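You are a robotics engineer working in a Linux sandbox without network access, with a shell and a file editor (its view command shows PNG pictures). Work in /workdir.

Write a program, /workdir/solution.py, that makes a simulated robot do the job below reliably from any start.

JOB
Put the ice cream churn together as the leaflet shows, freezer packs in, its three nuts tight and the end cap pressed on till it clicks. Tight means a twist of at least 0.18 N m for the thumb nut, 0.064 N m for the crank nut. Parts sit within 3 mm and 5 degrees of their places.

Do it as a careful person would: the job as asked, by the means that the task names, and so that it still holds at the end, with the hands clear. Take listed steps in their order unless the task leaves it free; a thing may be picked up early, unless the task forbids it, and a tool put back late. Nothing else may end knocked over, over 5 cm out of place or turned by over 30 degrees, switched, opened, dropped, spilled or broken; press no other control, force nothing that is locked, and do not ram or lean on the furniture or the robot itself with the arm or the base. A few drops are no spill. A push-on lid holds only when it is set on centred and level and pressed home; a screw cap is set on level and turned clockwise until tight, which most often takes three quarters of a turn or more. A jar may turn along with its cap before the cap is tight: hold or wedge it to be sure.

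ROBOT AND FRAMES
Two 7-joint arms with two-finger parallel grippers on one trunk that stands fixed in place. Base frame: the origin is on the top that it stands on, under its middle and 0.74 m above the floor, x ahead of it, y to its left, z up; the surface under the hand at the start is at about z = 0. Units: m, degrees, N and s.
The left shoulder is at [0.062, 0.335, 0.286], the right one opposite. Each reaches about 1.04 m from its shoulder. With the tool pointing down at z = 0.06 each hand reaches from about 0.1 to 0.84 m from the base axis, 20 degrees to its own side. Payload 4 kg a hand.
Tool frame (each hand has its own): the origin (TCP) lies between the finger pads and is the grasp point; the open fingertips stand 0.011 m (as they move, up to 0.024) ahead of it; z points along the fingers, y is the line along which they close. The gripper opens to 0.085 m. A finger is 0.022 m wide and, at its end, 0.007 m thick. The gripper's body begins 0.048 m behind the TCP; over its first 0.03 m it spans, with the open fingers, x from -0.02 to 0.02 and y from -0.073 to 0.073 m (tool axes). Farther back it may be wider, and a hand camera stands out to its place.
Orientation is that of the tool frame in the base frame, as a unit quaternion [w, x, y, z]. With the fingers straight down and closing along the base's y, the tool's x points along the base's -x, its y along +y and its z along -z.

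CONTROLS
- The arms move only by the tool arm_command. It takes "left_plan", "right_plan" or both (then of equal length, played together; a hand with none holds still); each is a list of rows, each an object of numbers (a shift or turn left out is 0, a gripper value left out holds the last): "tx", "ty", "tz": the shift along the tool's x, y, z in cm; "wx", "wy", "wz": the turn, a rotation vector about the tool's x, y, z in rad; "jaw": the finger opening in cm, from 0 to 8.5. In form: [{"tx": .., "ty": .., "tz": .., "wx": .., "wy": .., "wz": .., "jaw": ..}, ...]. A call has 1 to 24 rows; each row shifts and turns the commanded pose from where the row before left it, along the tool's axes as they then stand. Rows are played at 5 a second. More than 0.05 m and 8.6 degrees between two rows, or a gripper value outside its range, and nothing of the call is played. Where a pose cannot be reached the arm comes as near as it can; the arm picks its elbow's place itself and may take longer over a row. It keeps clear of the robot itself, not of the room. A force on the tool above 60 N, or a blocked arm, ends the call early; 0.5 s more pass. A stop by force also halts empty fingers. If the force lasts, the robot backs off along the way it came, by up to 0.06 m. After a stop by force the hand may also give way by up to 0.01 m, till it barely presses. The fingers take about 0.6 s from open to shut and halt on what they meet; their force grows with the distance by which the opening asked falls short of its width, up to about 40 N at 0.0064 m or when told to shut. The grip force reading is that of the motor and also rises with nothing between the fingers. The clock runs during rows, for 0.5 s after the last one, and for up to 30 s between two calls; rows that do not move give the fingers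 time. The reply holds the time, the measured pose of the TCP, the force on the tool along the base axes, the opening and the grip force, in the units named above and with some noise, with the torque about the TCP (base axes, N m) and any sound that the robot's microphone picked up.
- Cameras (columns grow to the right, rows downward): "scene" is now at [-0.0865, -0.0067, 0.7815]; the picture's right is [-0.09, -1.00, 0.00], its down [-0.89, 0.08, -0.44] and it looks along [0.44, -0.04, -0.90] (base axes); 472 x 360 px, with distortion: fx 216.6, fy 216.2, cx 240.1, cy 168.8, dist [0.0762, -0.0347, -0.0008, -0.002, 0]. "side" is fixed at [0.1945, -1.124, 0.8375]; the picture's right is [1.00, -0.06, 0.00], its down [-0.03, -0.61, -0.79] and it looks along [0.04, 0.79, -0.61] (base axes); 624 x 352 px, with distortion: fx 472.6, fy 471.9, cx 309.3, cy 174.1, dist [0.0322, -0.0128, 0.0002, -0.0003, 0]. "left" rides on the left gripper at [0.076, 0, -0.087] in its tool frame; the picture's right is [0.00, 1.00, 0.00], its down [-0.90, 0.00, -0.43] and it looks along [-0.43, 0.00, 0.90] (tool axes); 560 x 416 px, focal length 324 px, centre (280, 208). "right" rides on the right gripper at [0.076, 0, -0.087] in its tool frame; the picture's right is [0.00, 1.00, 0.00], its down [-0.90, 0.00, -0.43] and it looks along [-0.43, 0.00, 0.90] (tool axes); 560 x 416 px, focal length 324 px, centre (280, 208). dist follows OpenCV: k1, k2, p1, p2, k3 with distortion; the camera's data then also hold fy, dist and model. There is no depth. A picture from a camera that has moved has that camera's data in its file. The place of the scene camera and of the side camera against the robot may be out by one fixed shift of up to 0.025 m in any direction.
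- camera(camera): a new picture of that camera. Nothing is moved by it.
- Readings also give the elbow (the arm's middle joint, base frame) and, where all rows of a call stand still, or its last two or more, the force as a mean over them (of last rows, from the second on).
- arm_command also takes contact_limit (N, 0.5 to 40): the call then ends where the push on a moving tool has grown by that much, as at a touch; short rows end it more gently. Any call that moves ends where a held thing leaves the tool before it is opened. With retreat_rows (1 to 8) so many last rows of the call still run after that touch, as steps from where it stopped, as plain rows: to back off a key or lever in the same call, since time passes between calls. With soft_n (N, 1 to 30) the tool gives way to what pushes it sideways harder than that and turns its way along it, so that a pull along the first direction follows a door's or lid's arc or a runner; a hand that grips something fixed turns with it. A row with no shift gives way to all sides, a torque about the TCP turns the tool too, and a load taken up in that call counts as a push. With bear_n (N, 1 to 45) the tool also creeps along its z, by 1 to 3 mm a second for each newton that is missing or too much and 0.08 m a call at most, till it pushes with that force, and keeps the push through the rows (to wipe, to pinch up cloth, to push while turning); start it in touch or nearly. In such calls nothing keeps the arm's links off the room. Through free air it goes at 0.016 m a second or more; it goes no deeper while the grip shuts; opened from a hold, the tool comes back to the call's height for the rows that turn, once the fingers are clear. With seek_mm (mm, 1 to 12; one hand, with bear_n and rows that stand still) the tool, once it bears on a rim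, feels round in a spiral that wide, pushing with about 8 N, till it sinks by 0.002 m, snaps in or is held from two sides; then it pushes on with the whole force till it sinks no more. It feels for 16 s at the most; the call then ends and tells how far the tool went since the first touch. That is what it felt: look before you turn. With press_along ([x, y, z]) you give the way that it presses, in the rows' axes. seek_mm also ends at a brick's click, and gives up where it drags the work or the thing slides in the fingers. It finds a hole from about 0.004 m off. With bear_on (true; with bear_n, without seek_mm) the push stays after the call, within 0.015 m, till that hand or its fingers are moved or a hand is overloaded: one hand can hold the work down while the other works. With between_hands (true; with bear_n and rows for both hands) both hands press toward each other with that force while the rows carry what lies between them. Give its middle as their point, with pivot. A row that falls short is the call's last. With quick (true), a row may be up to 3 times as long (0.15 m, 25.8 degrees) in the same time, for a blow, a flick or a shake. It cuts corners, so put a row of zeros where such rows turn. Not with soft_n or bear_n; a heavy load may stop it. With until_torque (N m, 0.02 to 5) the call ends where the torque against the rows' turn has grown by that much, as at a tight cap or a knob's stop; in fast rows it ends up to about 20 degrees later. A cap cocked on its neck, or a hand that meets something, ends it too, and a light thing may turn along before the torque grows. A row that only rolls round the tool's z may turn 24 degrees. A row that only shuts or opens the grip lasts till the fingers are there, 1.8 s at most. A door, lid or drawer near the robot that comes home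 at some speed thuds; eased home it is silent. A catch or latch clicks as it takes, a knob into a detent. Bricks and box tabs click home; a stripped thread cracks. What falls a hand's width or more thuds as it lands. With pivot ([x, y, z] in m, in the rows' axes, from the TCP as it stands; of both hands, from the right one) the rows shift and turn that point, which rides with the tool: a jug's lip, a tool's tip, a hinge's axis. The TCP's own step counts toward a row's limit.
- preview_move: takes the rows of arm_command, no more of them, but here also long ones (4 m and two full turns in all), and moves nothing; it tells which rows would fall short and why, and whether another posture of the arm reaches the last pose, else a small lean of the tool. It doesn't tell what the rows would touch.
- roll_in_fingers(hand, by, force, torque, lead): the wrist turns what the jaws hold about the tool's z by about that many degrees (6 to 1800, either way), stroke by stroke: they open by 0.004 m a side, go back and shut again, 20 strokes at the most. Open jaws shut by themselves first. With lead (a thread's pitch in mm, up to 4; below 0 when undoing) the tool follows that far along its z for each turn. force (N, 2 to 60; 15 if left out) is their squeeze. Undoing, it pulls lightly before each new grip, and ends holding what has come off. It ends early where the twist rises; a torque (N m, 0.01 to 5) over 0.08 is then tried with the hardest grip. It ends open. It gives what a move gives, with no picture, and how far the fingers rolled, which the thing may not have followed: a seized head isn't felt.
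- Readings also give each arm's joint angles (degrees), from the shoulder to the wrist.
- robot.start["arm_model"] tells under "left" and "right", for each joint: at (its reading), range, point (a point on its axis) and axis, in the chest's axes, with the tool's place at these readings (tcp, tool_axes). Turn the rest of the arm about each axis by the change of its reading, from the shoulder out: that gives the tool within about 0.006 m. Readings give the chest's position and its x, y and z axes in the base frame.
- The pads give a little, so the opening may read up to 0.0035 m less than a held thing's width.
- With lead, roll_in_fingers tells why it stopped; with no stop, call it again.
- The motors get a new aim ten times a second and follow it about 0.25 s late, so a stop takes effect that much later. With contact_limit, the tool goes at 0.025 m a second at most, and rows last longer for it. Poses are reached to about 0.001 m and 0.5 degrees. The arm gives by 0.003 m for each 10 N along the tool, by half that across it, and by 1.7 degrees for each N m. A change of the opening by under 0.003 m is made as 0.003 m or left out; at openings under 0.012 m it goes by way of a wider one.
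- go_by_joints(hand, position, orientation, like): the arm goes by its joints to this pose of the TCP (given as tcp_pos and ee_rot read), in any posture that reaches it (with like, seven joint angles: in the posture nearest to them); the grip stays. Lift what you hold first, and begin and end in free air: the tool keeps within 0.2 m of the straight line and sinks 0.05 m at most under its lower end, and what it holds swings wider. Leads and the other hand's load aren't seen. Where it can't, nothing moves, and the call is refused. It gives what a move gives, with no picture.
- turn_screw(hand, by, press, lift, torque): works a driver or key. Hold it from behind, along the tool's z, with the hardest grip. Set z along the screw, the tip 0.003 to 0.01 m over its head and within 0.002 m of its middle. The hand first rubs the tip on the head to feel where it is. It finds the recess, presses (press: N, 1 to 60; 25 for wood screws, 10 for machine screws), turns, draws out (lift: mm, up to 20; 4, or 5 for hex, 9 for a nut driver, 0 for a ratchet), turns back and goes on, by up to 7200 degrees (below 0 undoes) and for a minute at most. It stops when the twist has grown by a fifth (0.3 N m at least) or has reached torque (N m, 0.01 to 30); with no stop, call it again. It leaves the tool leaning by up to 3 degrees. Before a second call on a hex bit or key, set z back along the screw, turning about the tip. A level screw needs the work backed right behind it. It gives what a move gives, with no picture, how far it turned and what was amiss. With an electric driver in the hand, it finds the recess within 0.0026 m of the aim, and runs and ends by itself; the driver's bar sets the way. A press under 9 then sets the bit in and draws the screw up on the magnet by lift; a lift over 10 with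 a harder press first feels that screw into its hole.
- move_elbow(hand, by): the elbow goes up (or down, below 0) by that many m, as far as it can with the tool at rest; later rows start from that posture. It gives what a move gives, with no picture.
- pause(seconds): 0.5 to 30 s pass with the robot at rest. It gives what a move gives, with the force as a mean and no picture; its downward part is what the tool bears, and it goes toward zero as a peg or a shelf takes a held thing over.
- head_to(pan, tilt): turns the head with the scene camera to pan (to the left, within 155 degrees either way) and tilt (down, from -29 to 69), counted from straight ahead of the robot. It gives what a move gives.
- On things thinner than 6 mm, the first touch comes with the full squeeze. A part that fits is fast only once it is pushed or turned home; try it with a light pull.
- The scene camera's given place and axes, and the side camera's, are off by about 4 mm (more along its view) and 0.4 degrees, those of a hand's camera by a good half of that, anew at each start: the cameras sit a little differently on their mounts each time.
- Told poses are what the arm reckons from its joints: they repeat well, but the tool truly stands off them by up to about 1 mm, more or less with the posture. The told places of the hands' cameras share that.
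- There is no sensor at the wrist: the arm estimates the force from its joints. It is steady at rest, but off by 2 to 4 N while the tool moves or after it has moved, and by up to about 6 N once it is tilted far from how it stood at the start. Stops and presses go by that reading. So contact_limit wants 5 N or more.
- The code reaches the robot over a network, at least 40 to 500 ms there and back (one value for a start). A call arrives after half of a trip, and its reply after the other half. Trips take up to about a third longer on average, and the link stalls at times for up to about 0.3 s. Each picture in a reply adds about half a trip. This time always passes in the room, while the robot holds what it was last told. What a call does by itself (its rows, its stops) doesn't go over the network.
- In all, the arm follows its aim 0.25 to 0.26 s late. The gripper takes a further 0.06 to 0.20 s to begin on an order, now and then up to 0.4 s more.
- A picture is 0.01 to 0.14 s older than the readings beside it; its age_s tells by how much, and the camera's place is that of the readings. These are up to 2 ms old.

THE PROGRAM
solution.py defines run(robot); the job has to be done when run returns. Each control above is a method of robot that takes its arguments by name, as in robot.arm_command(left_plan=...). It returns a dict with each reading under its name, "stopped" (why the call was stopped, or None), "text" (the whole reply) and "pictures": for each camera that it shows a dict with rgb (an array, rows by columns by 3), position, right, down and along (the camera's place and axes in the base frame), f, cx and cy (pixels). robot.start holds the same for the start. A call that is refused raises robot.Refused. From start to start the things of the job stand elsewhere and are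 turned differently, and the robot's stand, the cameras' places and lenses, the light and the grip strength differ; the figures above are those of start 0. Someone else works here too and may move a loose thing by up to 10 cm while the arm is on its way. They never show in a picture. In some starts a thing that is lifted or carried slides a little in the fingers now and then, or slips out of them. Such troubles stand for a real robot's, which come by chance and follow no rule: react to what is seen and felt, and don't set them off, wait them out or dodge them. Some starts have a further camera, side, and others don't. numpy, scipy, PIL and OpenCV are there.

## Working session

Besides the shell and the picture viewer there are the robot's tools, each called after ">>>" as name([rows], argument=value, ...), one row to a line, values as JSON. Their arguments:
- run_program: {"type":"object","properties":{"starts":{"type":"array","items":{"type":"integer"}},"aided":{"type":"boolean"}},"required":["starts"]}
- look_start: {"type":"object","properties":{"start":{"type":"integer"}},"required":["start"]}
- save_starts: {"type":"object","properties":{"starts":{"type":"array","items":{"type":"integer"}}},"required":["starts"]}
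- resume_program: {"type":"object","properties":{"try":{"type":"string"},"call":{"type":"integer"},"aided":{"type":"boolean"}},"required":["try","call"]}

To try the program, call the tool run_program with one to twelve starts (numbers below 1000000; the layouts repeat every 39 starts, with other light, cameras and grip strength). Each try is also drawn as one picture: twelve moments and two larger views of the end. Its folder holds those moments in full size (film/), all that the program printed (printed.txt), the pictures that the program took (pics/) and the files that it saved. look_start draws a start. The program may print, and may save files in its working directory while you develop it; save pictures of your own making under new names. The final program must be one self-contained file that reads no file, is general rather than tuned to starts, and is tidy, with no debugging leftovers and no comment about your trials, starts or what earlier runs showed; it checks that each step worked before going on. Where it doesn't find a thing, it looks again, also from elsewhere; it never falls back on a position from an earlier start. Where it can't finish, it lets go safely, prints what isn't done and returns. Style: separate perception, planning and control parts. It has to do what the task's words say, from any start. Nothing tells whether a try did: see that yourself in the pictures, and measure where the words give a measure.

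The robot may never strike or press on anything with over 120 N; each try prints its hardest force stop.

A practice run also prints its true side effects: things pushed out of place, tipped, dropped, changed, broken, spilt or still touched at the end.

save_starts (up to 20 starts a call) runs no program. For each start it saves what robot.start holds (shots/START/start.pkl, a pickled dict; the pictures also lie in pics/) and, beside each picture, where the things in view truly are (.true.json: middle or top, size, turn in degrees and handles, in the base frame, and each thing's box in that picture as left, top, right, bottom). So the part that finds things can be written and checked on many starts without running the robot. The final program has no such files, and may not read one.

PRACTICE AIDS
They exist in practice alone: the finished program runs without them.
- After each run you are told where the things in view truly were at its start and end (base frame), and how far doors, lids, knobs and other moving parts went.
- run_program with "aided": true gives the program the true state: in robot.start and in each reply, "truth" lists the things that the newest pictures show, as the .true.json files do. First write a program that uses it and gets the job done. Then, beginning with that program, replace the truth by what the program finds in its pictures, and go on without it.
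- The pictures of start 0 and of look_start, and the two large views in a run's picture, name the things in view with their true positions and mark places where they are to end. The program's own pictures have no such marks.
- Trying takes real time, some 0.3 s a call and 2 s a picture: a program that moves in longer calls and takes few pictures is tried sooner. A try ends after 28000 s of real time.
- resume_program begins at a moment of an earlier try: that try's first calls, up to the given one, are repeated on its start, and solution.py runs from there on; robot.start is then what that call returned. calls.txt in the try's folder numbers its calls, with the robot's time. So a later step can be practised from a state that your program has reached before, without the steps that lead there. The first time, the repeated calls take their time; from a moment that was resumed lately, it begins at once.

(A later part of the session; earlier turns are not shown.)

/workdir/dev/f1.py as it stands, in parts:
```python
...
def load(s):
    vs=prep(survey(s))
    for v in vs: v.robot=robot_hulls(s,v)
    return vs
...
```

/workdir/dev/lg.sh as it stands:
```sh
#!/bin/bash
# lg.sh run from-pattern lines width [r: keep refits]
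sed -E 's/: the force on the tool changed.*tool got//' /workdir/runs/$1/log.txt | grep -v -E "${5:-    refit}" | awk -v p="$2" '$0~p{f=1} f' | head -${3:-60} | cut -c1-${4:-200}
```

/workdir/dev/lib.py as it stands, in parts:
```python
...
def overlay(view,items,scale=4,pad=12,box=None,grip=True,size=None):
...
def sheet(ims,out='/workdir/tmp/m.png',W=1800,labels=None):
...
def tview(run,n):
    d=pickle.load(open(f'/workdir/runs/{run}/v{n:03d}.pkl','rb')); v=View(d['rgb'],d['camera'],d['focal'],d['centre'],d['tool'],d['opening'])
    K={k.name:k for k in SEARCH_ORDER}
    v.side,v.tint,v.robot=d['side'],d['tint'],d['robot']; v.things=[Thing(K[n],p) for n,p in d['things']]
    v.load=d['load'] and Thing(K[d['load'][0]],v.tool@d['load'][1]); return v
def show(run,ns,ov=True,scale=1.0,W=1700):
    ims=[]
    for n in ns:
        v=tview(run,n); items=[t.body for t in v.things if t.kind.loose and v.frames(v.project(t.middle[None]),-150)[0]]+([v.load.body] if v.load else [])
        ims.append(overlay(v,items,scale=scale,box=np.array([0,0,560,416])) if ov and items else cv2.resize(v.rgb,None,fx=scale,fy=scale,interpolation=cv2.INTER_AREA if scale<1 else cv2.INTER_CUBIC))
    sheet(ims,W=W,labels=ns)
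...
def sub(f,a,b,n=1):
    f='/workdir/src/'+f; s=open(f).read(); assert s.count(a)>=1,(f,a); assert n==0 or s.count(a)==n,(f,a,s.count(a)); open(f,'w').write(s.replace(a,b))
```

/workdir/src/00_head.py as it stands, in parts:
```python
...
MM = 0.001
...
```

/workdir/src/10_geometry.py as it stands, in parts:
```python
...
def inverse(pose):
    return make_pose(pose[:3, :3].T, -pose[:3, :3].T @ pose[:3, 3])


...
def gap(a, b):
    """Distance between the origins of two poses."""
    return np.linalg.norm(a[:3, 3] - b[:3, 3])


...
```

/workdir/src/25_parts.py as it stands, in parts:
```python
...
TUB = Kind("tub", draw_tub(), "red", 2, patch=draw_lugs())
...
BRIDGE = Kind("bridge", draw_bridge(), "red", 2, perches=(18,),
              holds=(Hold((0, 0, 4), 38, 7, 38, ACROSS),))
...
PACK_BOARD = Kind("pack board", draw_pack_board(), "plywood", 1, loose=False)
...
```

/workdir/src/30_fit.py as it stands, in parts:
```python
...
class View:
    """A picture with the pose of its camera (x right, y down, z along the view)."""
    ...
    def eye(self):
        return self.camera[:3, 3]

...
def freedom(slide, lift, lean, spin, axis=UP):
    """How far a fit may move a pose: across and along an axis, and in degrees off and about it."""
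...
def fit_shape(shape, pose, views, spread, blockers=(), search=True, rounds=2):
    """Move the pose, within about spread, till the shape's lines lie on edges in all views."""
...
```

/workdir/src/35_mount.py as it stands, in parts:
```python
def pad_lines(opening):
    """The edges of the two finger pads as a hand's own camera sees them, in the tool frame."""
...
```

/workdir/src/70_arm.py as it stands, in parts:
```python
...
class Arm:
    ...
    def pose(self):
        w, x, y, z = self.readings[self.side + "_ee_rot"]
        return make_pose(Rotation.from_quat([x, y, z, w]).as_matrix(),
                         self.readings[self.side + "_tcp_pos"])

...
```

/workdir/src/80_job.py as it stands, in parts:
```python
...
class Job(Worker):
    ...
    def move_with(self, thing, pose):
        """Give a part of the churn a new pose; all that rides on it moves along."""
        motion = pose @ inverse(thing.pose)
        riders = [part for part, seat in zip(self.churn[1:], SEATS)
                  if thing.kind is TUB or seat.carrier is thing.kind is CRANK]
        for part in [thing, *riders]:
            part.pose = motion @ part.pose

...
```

View /workdir/tmp/m.png

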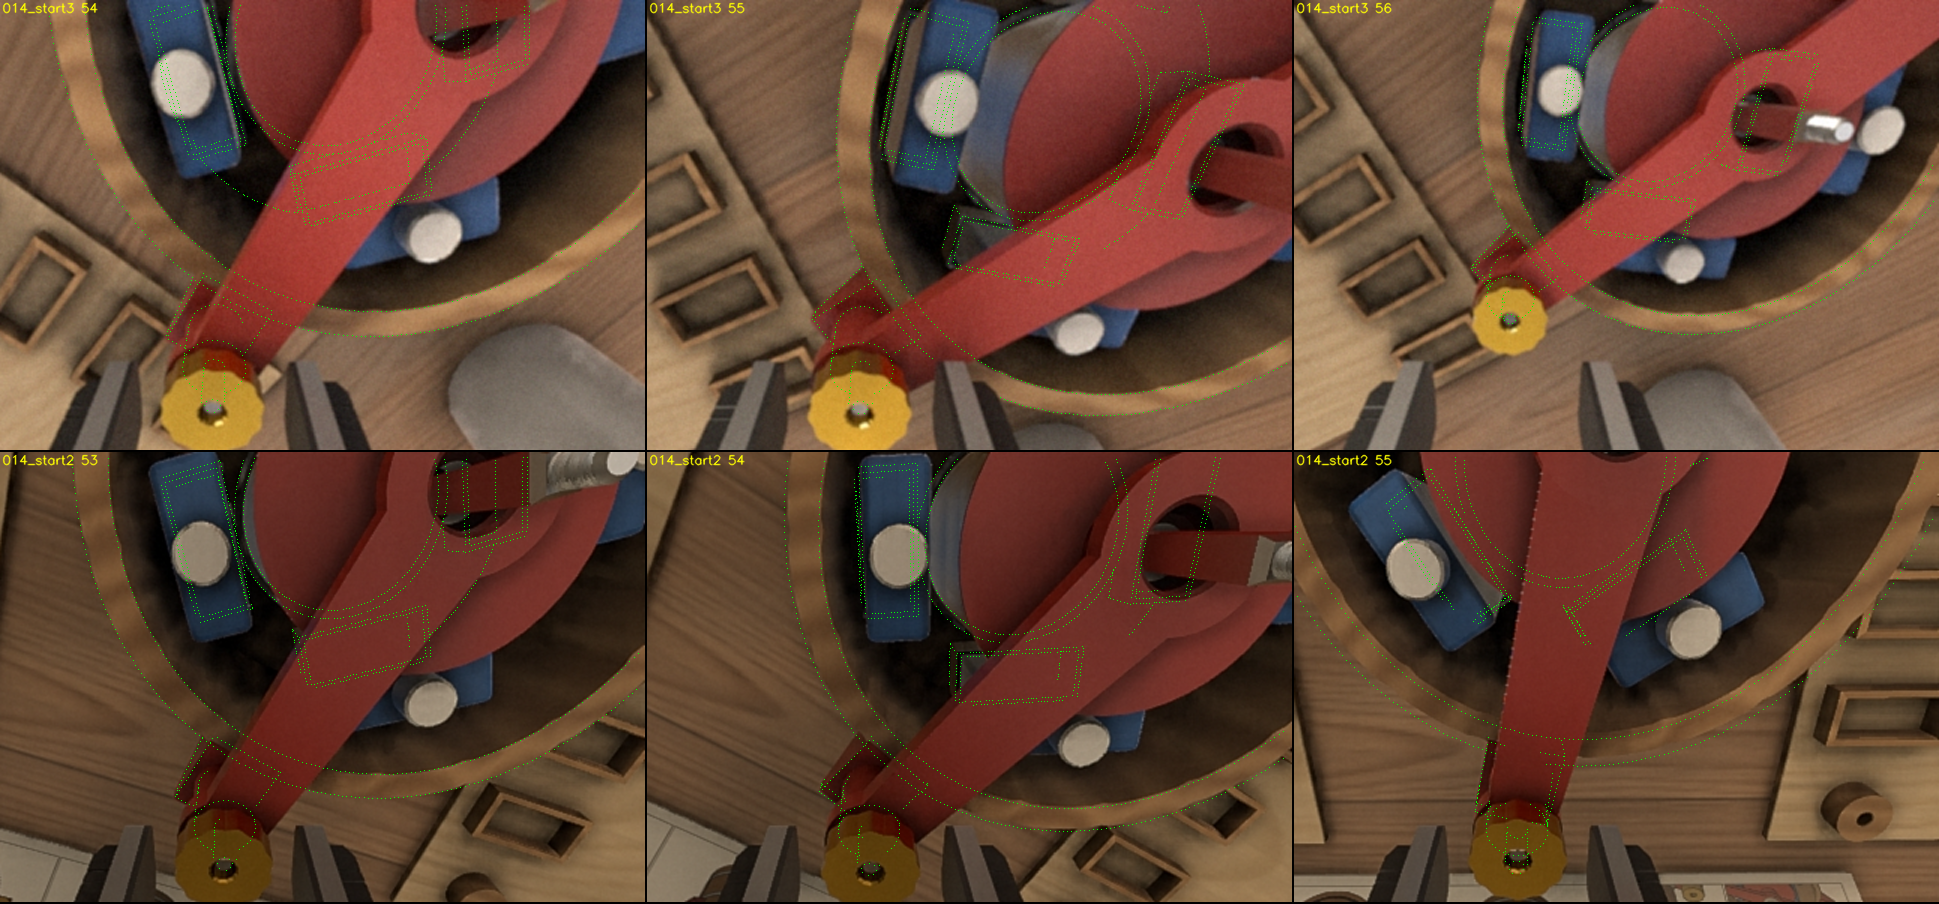

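View /workdir/runs/014_start3/film.png

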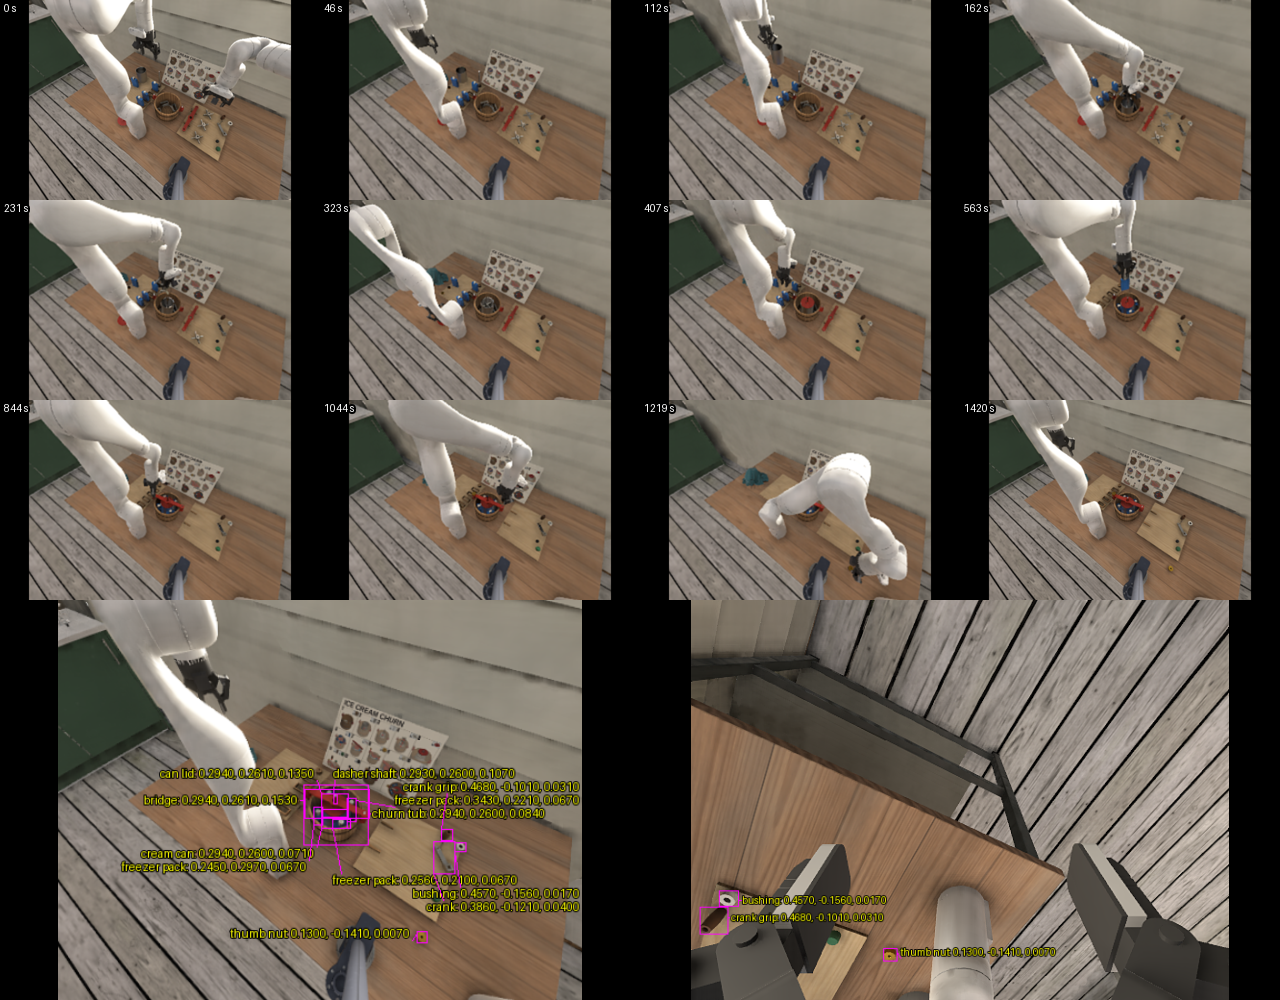

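```bash
cd /workdir/dev; export OMP_NUM_THREADS=1 OPENBLAS_NUM_THREADS=1; cat > tmp1.py <<'E'
from lib import *
def delta(a,b): return np.round((b[:3,3]-a[:3,3])/MM,1), np.round(np.degrees(Rotation.from_matrix(b[:3,:3]@a[:3,:3].T).as_rotvec()),1)
for run,ns in (('014_start3',(49,51,53,54,55,56,57,59,60,71)),('014_start2',(47,49,52,53,54,55,56,59))):
    for n in ns:
        v=tview(run,n)
        mount=inverse(v.tool)@v.camera
        w=View(v.rgb,mount,v.focal,v.centre,None,v.opening)
        pads=pad_lines(v.opening); pads.middle,pads.radius=mount[:3,3],0.03
        f=fit_shape(pads,np.eye(4),[w],freedom(3*MM,4*MM,0.3,0.3))
        out=[run,n,round(v.focal,2),v.centre,round(v.opening*1000,1),'pads',*delta(np.eye(4),f.pose),round(f.support,2)]
        for K in (TUB,PACK_BOARD,BRIDGE):
            t=[t for t in v.things if t.kind is K][0]
            bl=[o.body for o in v.things if o is not t and gap(t.pose,o.pose)<0.3]+([v.load.body] if v.load else [])
            f=fit_shape(K.shape,t.pose,[v],freedom(4*MM,6*MM,0.01,1),bl)
            out+=['|',K.name,delta(t.pose,f.pose)[0],round(f.support,2),f.count]
        print(*out)
E
python3 tmp1.py; cat ../runs/014_start3/pics/294_left.json; echo;  cat ../runs/014_start3/pics/301_left.json
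```

```text
014_start3 49 324.5 [279.5 207.5] 45.2 pads [ 0.3  0.1 -0.7] [ 0.  -0.1  0.1] 0.75 | tub [0. 0. 0.] 0.0 0 | pack board [-0.3 -0.4 -1.1] 0.65 264 | bridge [0. 0. 0.] 0.0 0
014_start3 51 324.5 [279.5 207.5] 38.7 pads [ 0.5  0.1 -0.9] [ 0.1 -0.   0.1] 0.76 | tub [-0.5  0.5 -0.7] 0.69 223 | pack board [-0.4 -3.9  1.9] 0.44 526 | bridge [0.1 0.5 0.9] 0.73 326
014_start3 53 324.5 [279.5 207.5] 38.7 pads [ 0.4  0.1 -0.9] [ 0.1 -0.   0.1] 0.73 | tub [-0.2  0.5 -1. ] 0.7 243 | pack board [-0.4  1.4 -5.9] 0.47 523 | bridge [0.3 0.4 0.9] 0.73 329
014_start3 54 324.5 [279.5 207.5] 38.7 pads [ 0.5  0.1 -0.8] [ 0.1 -0.   0.1] 0.76 | tub [-0.4  0.4 -1.3] 0.7 231 | pack board [ 0.2 -0.6 -1.2] 0.5 523 | bridge [-0.   0.3  0.5] 0.73 327
014_start3 55 324.5 [279.5 207.5] 39.6 pads [ 0.   0.1 -0.2] [ 0.1 -0.   0.1] 0.73 | tub [-1.2  0.4 -1.8] 0.7 221 | pack board [ 1.3 -1.2 -0. ] 0.51 581 | bridge [-0.5  0.4 -0.1] 0.7 409
014_start3 56 324.5 [279.5 207.5] 38.7 pads [ 0.3  0.1 -0.6] [ 0.1 -0.   0.1] 0.74 | tub [-1.1  0.3 -3.9] 0.67 247 | pack board [ 1.4 -1.  -0.3] 0.53 640 | bridge [-0.6  0.4 -1.2] 0.74 423
014_start3 57 324.5 [279.5 207.5] 38.7 pads [ 0.2  0.  -0.6] [ 0.1 -0.   0.1] 0.75 | tub [0. 0. 0.] 0.0 0 | pack board [-0.4 -0.5 -0.7] 0.69 281 | bridge [0. 0. 0.] 0.0 0
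014_start3 59 324.5 [279.5 207.5] 26.0 pads [-2.2 -0.   2.3] [0.  0.  0.1] 0.68 | tub [-1.5  0.7 -4.8] 0.63 261 | pack board [ 1.  -0.5 -1.4] 0.58 484 | bridge [ -3.5   1.6 -11. ] 0.56 186
014_start3 60 324.5 [279.5 207.5] 26.0 pads [-2.2 -0.   2.3] [0. 0. 0.] 0.69 | tub [-0.7 -0.3 -4.7] 0.64 326 | pack board [ 0.1  0.3 -1.2] 0.6 705 | bridge [ -0.6  -6.5 -16.7] 0.69 468
014_start3 71 324.5 [279.5 207.5] 32.8 pads [ 0.3  0.1 -0.8] [ 0.1 -0.1  0.1] 0.78 | tub [0. 0. 0.] 0.0 0 | pack board [0. 0. 0.] 0.0 0 | bridge [0. 0. 0.] 0.0 0
014_start2 47 324.5 [279.5 207.5] 24.0 pads [ 0.4 -0.  -0.7] [ 0. -0. -0.] 0.87 | tub [-0.1  0.6 -0.7] 0.86 39 | pack board [  1.2  -1.1 -10.9] 0.5 656 | bridge [0. 0. 0.] 0.0 0
014_start2 49 324.5 [279.5 207.5] 38.4 pads [ 0.2 -0.  -0.5] [-0. -0. -0.] 0.83 | tub [-0.6  0.9 -0.5] 0.74 229 | pack board [-2.  -0.6  0.1] 0.57 448 | bridge [0.3 0.  0.9] 0.82 333
014_start2 52 324.5 [279.5 207.5] 38.4 pads [ 0.2 -0.  -0.5] [-0. -0. -0.] 0.83 | tub [ 0.7  0.1 -0.8] 0.74 247 | pack board [-2.1 -0.8  0.1] 0.56 434 | bridge [ 1.7 -0.8  0.6] 0.8 338
014_start2 53 324.5 [279.5 207.5] 38.0 pads [ 0.1 -0.  -0.4] [ 0. -0. -0.] 0.83 | tub [ 0.6  0.3 -1.1] 0.72 243 | pack board [-1.3  0.1 -1.1] 0.56 430 | bridge [ 1.8 -0.6  0.1] 0.81 340
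014_start2 54 324.5 [279.5 207.5] 39.6 pads [-0.  -0.  -0.2] [ 0. -0.  0.] 0.87 | tub [-0.1  0.4 -1.6] 0.7 215 | pack board [-1.1 -2.6 -8.5] 0.56 285 | bridge [ 1.5 -0.1 -1.1] 0.76 383
014_start2 55 324.5 [279.5 207.5] 38.4 pads [ 0.3 -0.  -0.6] [ 0. -0. -0.] 0.86 | tub [-1.   0.9 -3.4] 0.66 180 | pack board [-2.1 -4.5  0.4] 0.55 562 | bridge [ 2.5  0.4 -2.3] 0.81 212
014_start2 56 324.5 [279.5 207.5] 38.8 pads [-0.  -0.  -0.2] [ 0. -0. -0.] 0.85 | tub [-1.7 -0.  -4.2] 0.54 279 | pack board [ -1.2  -1.1 -10.5] 0.51 721 | bridge [-1.3  0.5 -3. ] 0.76 122
014_start2 59 324.5 [279.5 207.5] 38.8 pads [-0.  -0.  -0.2] [ 0. -0. -0.] 0.86 | tub [-0.6  1.2 -6.1] 0.61 237 | pack board [-1.4  0.4 -1.2] 0.54 259 | bridge [-0.1  2.4 -6.8] 0.69 349
cat: ../runs/014_start3/pics/294_left.json: No such file or directory
cat: ../runs/014_start3/pics/301_left.json: No such file or directory
```

```bash
cd /workdir/dev; export OMP_NUM_THREADS=1 OPENBLAS_NUM_THREADS=1; cat > tmp1.py <<'E'
from lib import *
ims=[];lab=[]
for run,ns in (('014_start3',(50,58,59,60,61,62)),):
    for n in ns:
        v=tview(run,n); items=[t.body for t in v.things if t.kind in (TUB,BRIDGE)]
        ims.append(overlay(v,items,size=640,grip=True)); lab.append(f'{run} {n}')
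sheet(ims,W=2000,labels=lab)
E
python3 tmp1.py
```

```text
(no output)
```

View /workdir/tmp/m.png

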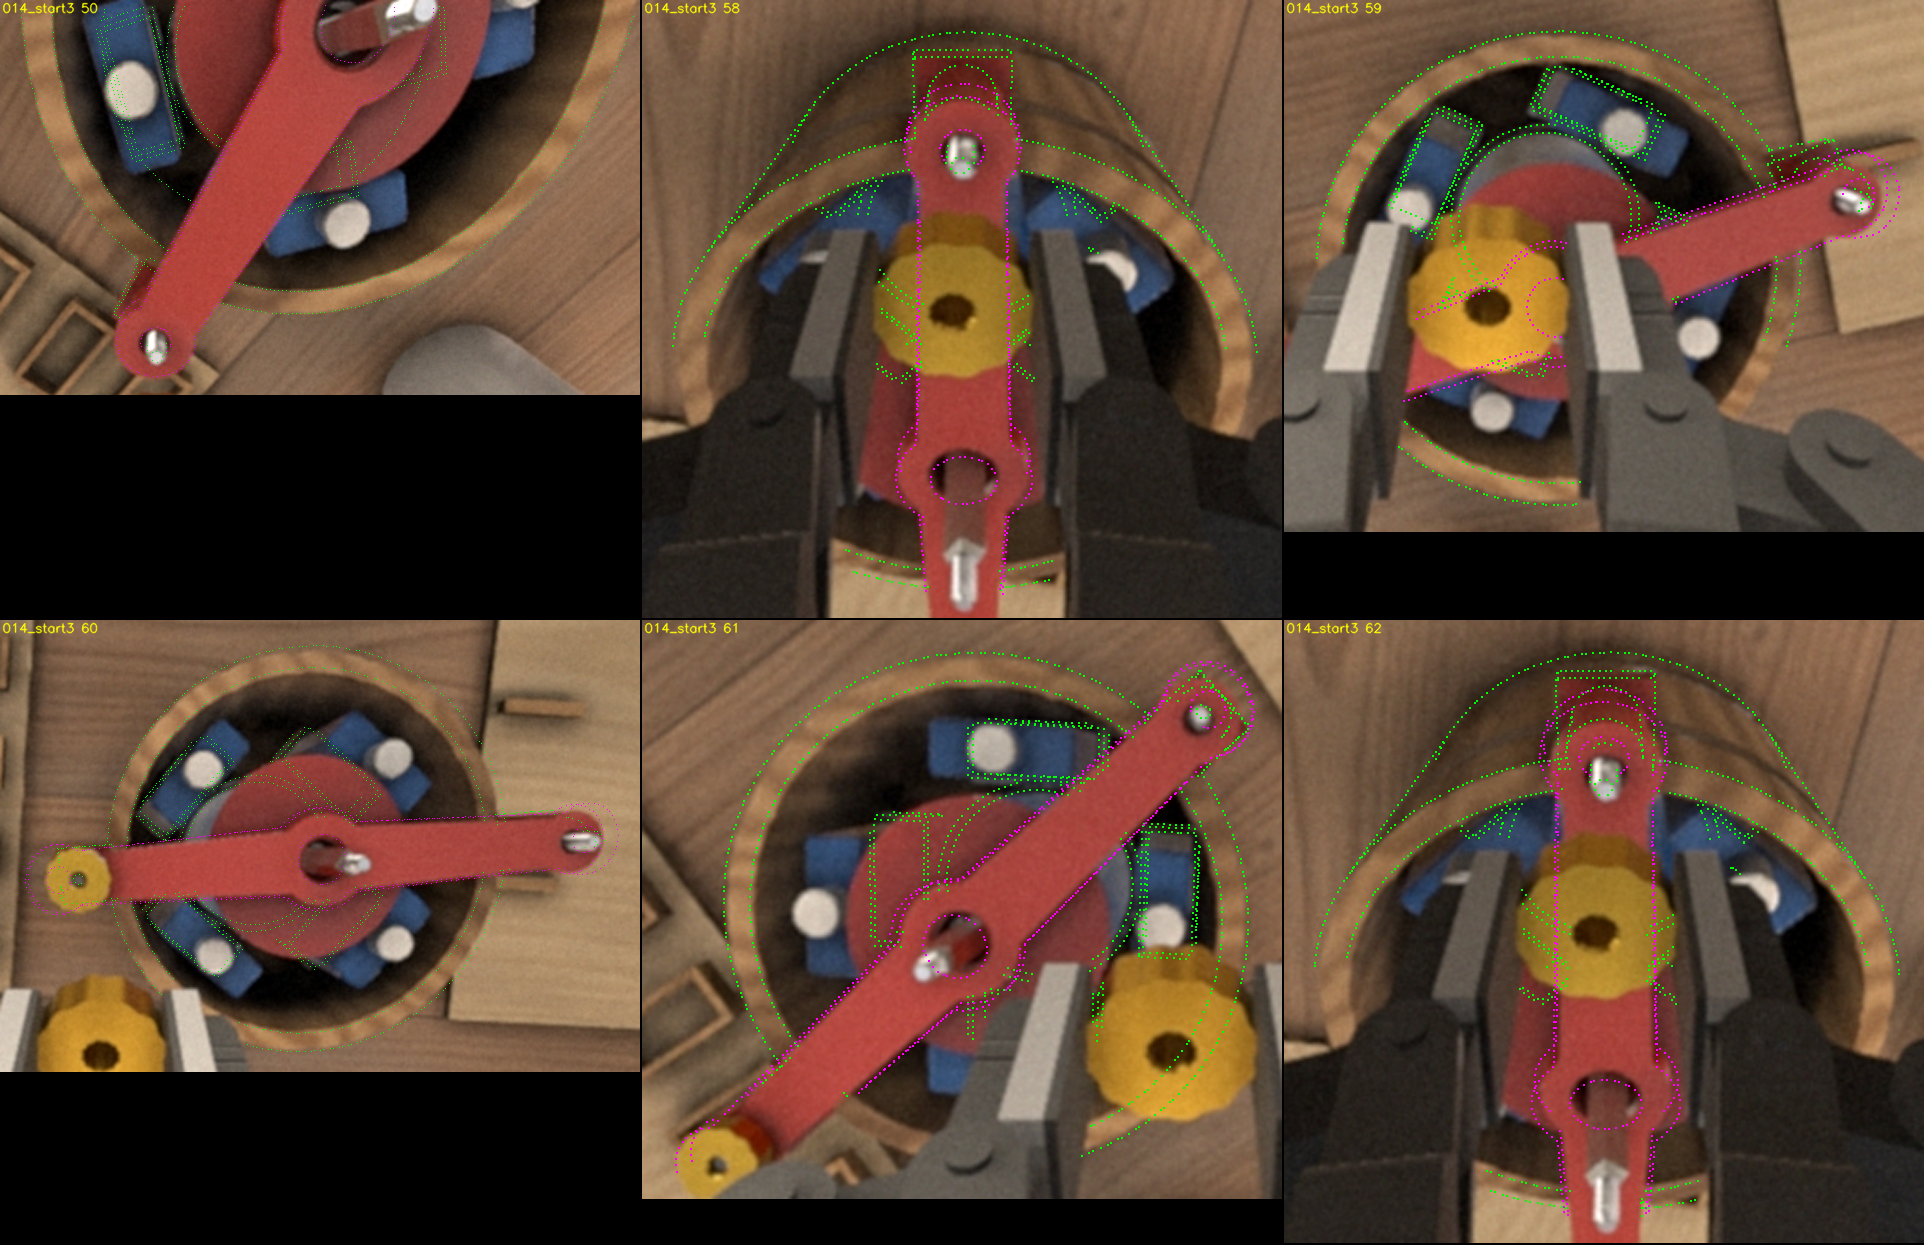

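```bash
cd /workdir/dev; export OMP_NUM_THREADS=1 OPENBLAS_NUM_THREADS=1; cat > tmp1.py <<'E'
from lib import *
for run,ns in (('014_start3',(40,50,54,55,56,60)),('014_start10',(54,58,59,60,61,62)),('014_start8',(68,69,70,71,72))):
    for n in ns:
        v=tview(run,n); print(run,n,[ (t.kind.name,np.linalg.svd(t.pose[:3,:3])[1].round(4)) for t in v.things if t.kind in (TUB,BRIDGE)])
E
python3 tmp1.py; cat ed.py; sed -n 308,324p ../runs/014_start10/calls.txt; cat ../build.sh; cat skip.py; dev=1; ../dev/lg.sh 014_start15 "== step 7" 200 200 | grep -v -E "inhand|close|  # " | tail -75
```

```text
014_start3 40 [('tub', array([1., 1., 1.])), ('bridge', array([1., 1., 1.]))]
014_start3 50 [('tub', array([1., 1., 1.])), ('bridge', array([1.0001, 1.    , 1.    ]))]
014_start3 54 [('tub', array([1.0016, 1.0007, 1.0004])), ('bridge', array([1.0018, 1.0008, 1.0004]))]
014_start3 55 [('tub', array([1.0047, 1.0022, 1.0011])), ('bridge', array([1.005 , 1.0023, 1.0011]))]
014_start3 56 [('tub', array([1.0143, 1.0065, 1.0032])), ('bridge', array([1.0146, 1.0066, 1.0033]))]
014_start3 60 [('tub', array([1.0143, 1.0065, 1.0032])), ('bridge', array([1.1389, 1.0608, 1.0301]))]
014_start10 54 [('tub', array([1., 1., 1.])), ('bridge', array([1., 1., 1.]))]
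014_start10 58 [('tub', array([1.0001, 1.    , 0.9997])), ('bridge', array([1.0001, 1.    , 0.9996]))]
014_start10 59 [('tub', array([1.0004, 0.9999, 0.9991])), ('bridge', array([1.0004, 0.9999, 0.999 ]))]
014_start10 60 [('tub', array([1.0011, 0.9998, 0.9972])), ('bridge', array([1.0011, 0.9998, 0.9972]))]
014_start10 61 [('tub', array([1.0033, 0.9993, 0.9917])), ('bridge', array([1.0033, 0.9993, 0.9916]))]
014_start10 62 [('tub', array([1.0099, 0.998 , 0.9752])), ('bridge', array([1.0099, 0.998 , 0.9752]))]
014_start8 68 [('tub', array([1.0001, 1.0001, 0.9997])), ('bridge', array([1.0001, 1.0001, 0.9997]))]
014_start8 69 [('tub', array([1.0004, 1.0002, 0.9992])), ('bridge', array([1.0004, 1.0002, 0.9991]))]
014_start8 70 [('tub', array([1.0012, 1.0006, 0.9975])), ('bridge', array([1.0012, 1.0006, 0.9974]))]
014_start8 71 [('tub', array([1.0035, 1.0017, 0.9924])), ('bridge', array([1.0035, 1.0018, 0.9924]))]
014_start8 72 [('tub', array([1.0106, 1.0052, 0.9774])), ('bridge', array([1.0106, 1.0052, 0.9773]))]
def sub(f,a,b,n=1):
    import glob
    f,=glob.glob('/workdir/src/'+f+'*'); s=open(f).read(); assert s.count(a)>=1,(f,a); assert n==0 or s.count(a)==n,(f,a,s.count(a)); open(f,'w').write(s.replace(a,b))
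def between(f,a,b,new):
    """replace from the start of a up to (not including) b"""
    import glob
    f,=glob.glob('/workdir/src/'+f+'*'); s=open(f).read(); assert s.count(a)==1,(f,a,s.count(a)); i=s.index(a); j=s.index(b,i+1) if b else len(s); open(f,'w').write(s[:i]+new+s[j:])
308 750.0 s camera
309 751.0 s arm_command
310 798.0 s roll_in_fingers
311 798.2 s camera
312 799.1 s arm_command
313 810.8 s roll_in_fingers
314 811.0 s camera
315 812.0 s arm_command
316 835.8 s roll_in_fingers
317 836.0 s camera
318 837.0 s arm_command
319 862.9 s roll_in_fingers
320 863.0 s camera
321 864.0 s arm_command
322 886.2 s roll_in_fingers
323 887.7 s arm_command
324 887.9 s camera
#!/bin/bash
cd /workdir; cat src/*.py "$@" > solution.py

SEATS = tuple(s for s in SEATS if s.kind not in (PADDLE, PACK, THUMB_NUT, LID))
== step 7 freezer pack call 151 t 336 real 649 rss 210
  plan left [300.0 449.3 62.8] pitch 0 hold 0 cost 2.12 final 2.6s
  update v33 freezer pack True [-0.7 0.2 0.0][0.0 0.0 -0.7] tilt 0.000401 score 0.606
  plan left [299.3 449.5 62.8] pitch 0 hold 0 cost 2.03 final 1.3s
  grip 159 w 16.8 [-0.2 -0.3 0.7][0.1 -0.2 0.4]
  lower True short -1.18 [0.8 1.2 -1.2][0.0 0.0 0.0]
  measure v35 freezer pack [-1.0 -0.9 1.3][-0.5 0.3 -0.3] sup 0.615 141
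== step 8 freezer pack call 171 t 384 real 721 rss 210
  plan left [262.3 505.4 62.8] pitch -10 hold 0 cost 4.23 final 1.8s
  update v36 freezer pack True [-0.4 -0.1 0.0][-0.0 0.0 -0.2] tilt 0.000884 score 0.727
  plan left [261.9 505.4 62.8] pitch -10 hold 0 cost 4.09 final 1.2s
  grip 177 w 16.8 [0.5 0.3 0.0][0.4 0.1 -0.3]
  lower True short -1.22 [1.3 0.7 -1.2][0.4 -0.5 -0.1]
  measure v38 freezer pack [0.4 -0.9 1.4][-0.3 0.0 0.3] sup 0.739 100
== step 9 freezer pack call 189 t 429 real 795 rss 210
  plan left [170.5 349.3 62.8] pitch -30 hold 0 cost 6.86 to [530.0 520.0 -0.5] tilt 0 6.8s
  update v39 freezer pack True [-1.0 -0.2 0.0][0.0 -0.0 -0.6] tilt 0.000191 score 0.424
  plan left [169.6 349.1 62.8] pitch -30 hold 0 cost 6.62 to [530.0 520.0 -0.5] tilt 0 3.8s
  grip 195 w 16.8 [-0.9 0.7 0.8][0.0 0.0 -0.3]
  plan left [530.0 520.0 54.8] pitch 0 hold 0 cost 2.65 final 2.4s
  update v41 freezer pack True [-0.1 -1.9 0.0][-0.0 0.0 0.4] tilt 0.000214 score 0.728
  plan left [529.9 518.1 54.8] pitch 0 hold 0 cost 2.47 final 2.2s
  grip 209 w 16.8 [0.2 0.4 0.3][0.2 -0.3 -0.3]
  lower True short -1.42 [-0.3 -0.5 -1.4][-0.1 -0.0 -0.2]
  measure v43 freezer pack [0.0 0.2 2.2][-0.1 0.5 -0.1] sup 0.711 117
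== step 10 freezer pack call 222 t 518 real 931 rss 211
  plan left [414.4 228.8 26.7] pitch -30 hold 0 cost 12.3 to [530.0 520.0 -0.5] tilt 0 2.3s
  update v44 freezer pack True [-0.7 1.0 -0.3][0.1 0.4 0.3] tilt 89.7 score 0.637
  plan left [414.0 229.7 26.5] pitch -30 hold 0 cost 12.3 to [530.0 520.0 -0.5] tilt 0 2.4s
  grip 230 w 16.8 [0.5 -0.6 -0.3][0.0 0.3 0.1]
  TROUBLE 232 v44 the left arm was stopped: stopped (left hand): the arm was blocked (hand on something outside); the commanded pose is now the measured one
  swing left [-9.2 41.8 -1.2 55.8 20.7 103.6 43.5] [-8.6 44.7 0.0 51.3 21.1 105.5 45.6]
  TROUBLE 233 v44 the left arm was stopped: stopped (left hand): the arm was blocked; the commanded pose is now the measured one
  swing left [-10.2 45.9 -1.0 59.1 21.1 96.6 42.7] [-10.4 50.2 0.0 63.0 21.0 88.8 41.1]
  TROUBLE 237 v45 something is in the way on the table
  TROUBLE 242 v46 something is in the way on the table
  TROUBLE 247 v47 something is in the way on the table
  TROUBLE 252 v48 something is in the way on the table
  TROUBLE 257 v49 something is in the way on the table
  TROUBLE 262 v50 something is in the way on the table
  TROUBLE 267 v51 something is in the way on the table
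  TROUBLE 271 v52 something is in the way on the table
== end 279 t 636 real 1123 rss 211
```

```bash
cd /workdir/dev; export OMP_NUM_THREADS=1 OPENBLAS_NUM_THREADS=1; python3 - <<'E'
from ed import *
sub('80',"        motion = pose @ inverse(thing.pose)\n","        motion = pose @ np.linalg.inv(thing.pose)\n")
E
./lg.sh 014_start15 "== step 10" 24 260 ; sed -n 226,240p ../runs/014_start15/calls.txt; cat > tmp1.py <<'E'
from lib import *
show('014_start15',[44,45,46],W=1700)
E
python3 tmp1.py
```

```text
== step 10 freezer pack call 222 t 518 real 931 rss 211
  plan left [414.4 228.8 26.7] pitch -30 hold 0 cost 12.3 to [530.0 520.0 -0.5] tilt 0 2.3s
  update v44 freezer pack True [-0.7 1.0 -0.3][0.1 0.4 0.3] tilt 89.7 score 0.637
  plan left [414.0 229.7 26.5] pitch -30 hold 0 cost 12.3 to [530.0 520.0 -0.5] tilt 0 2.4s
  close left w 16.8
  grip 230 w 16.8 [0.5 -0.6 -0.3][0.0 0.3 0.1]
  # 232 go_b l {} F [-2.2 0.7 -2.9]  the left wrist leant on something, up to 65 N|hardest press of base, trunk or arm so far: 63 N|stops so far: 1|stopped (left hand): the arm was blocked (hand on something outside); the commanded pose is now the measured one
  TROUBLE 232 v44 the left arm was stopped: stopped (left hand): the arm was blocked (hand on something outside); the commanded pose is now the measured one
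  swing left [-9.2 41.8 -1.2 55.8 20.7 103.6 43.5] [-8.6 44.7 0.0 51.3 21.1 105.5 45.6]
  # 233 go_b l {} F [-3.5 1.1 -2.2]  the left wrist leant on something, up to 51 N|hardest press of base, trunk or arm so far: 63 N|stops so far: 2|stopped (left hand): the arm was blocked; the commanded pose is now the measured one
  TROUBLE 233 v44 the left arm was stopped: stopped (left hand): the arm was blocked; the commanded pose is now the measured one
  swing left [-10.2 45.9 -1.0 59.1 21.1 96.6 42.7] [-10.4 50.2 0.0 63.0 21.0 88.8 41.1]
  # 234 go_b l {} F [-1.5 2.3 -1.8]  hardest press of base, trunk or arm so far: 63 N|stops so far: 2
  inhand v45 [6.3 0.6 -9.0][4.9 -9.8 4.7] sup 0.475 346
  # 236 arm_ l {'contact_limit': 7} F [-2.4 0.7 -2.9]  hardest press of base, trunk or arm so far: 63 N|stops so far: 2
  # 237 arm_ l {'contact_limit': 7} F [0.2 2.0 -0.3]  hardest press of base, trunk or arm so far: 63 N|stops so far: 2|stopped in row 4 (left hand)
  TROUBLE 237 v45 something is in the way on the table
  # 238 arm_ l {} F [-1.5 3.2 -3.8]  hardest press of base, trunk or arm so far: 63 N|stops so far: 2
  # 239 go_b l {} F [-3.3 2.0 -1.6]  hardest press of base, trunk or arm so far: 63 N|stops so far: 2
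  inhand v46 [-0.7 0.3 -1.6][-0.8 -5.4 -1.8] sup 0.438 355
  # 241 arm_ l {'contact_limit': 7} F [-3.5 1.4 3.2]  hardest press of base, trunk or arm so far: 63 N|stops so far: 2
  # 242 arm_ l {'contact_limit': 7} F [-1.2 -0.4 -1.8]  hardest press of base, trunk or arm so far: 63 N|stops so far: 2|stopped in row 4 (left hand)
  TROUBLE 242 v46 something is in the way on the table
  # 243 arm_ l {} F [-2.4 2.1 -0.7]  hardest press of base, trunk or arm so far: 63 N|stops so far: 2
226 529.6 s camera
227 533.4 s arm_command
228 536.6 s arm_command
229 538.5 s arm_command
230 540.0 s arm_command
231 543.2 s arm_command
232 553.7 s go_by_joints
233 555.5 s go_by_joints
234 559.2 s go_by_joints
235 559.5 s camera
236 562.2 s arm_command
237 563.8 s arm_command
238 565.4 s arm_command
239 567.6 s go_by_joints
240 567.9 s camera
```

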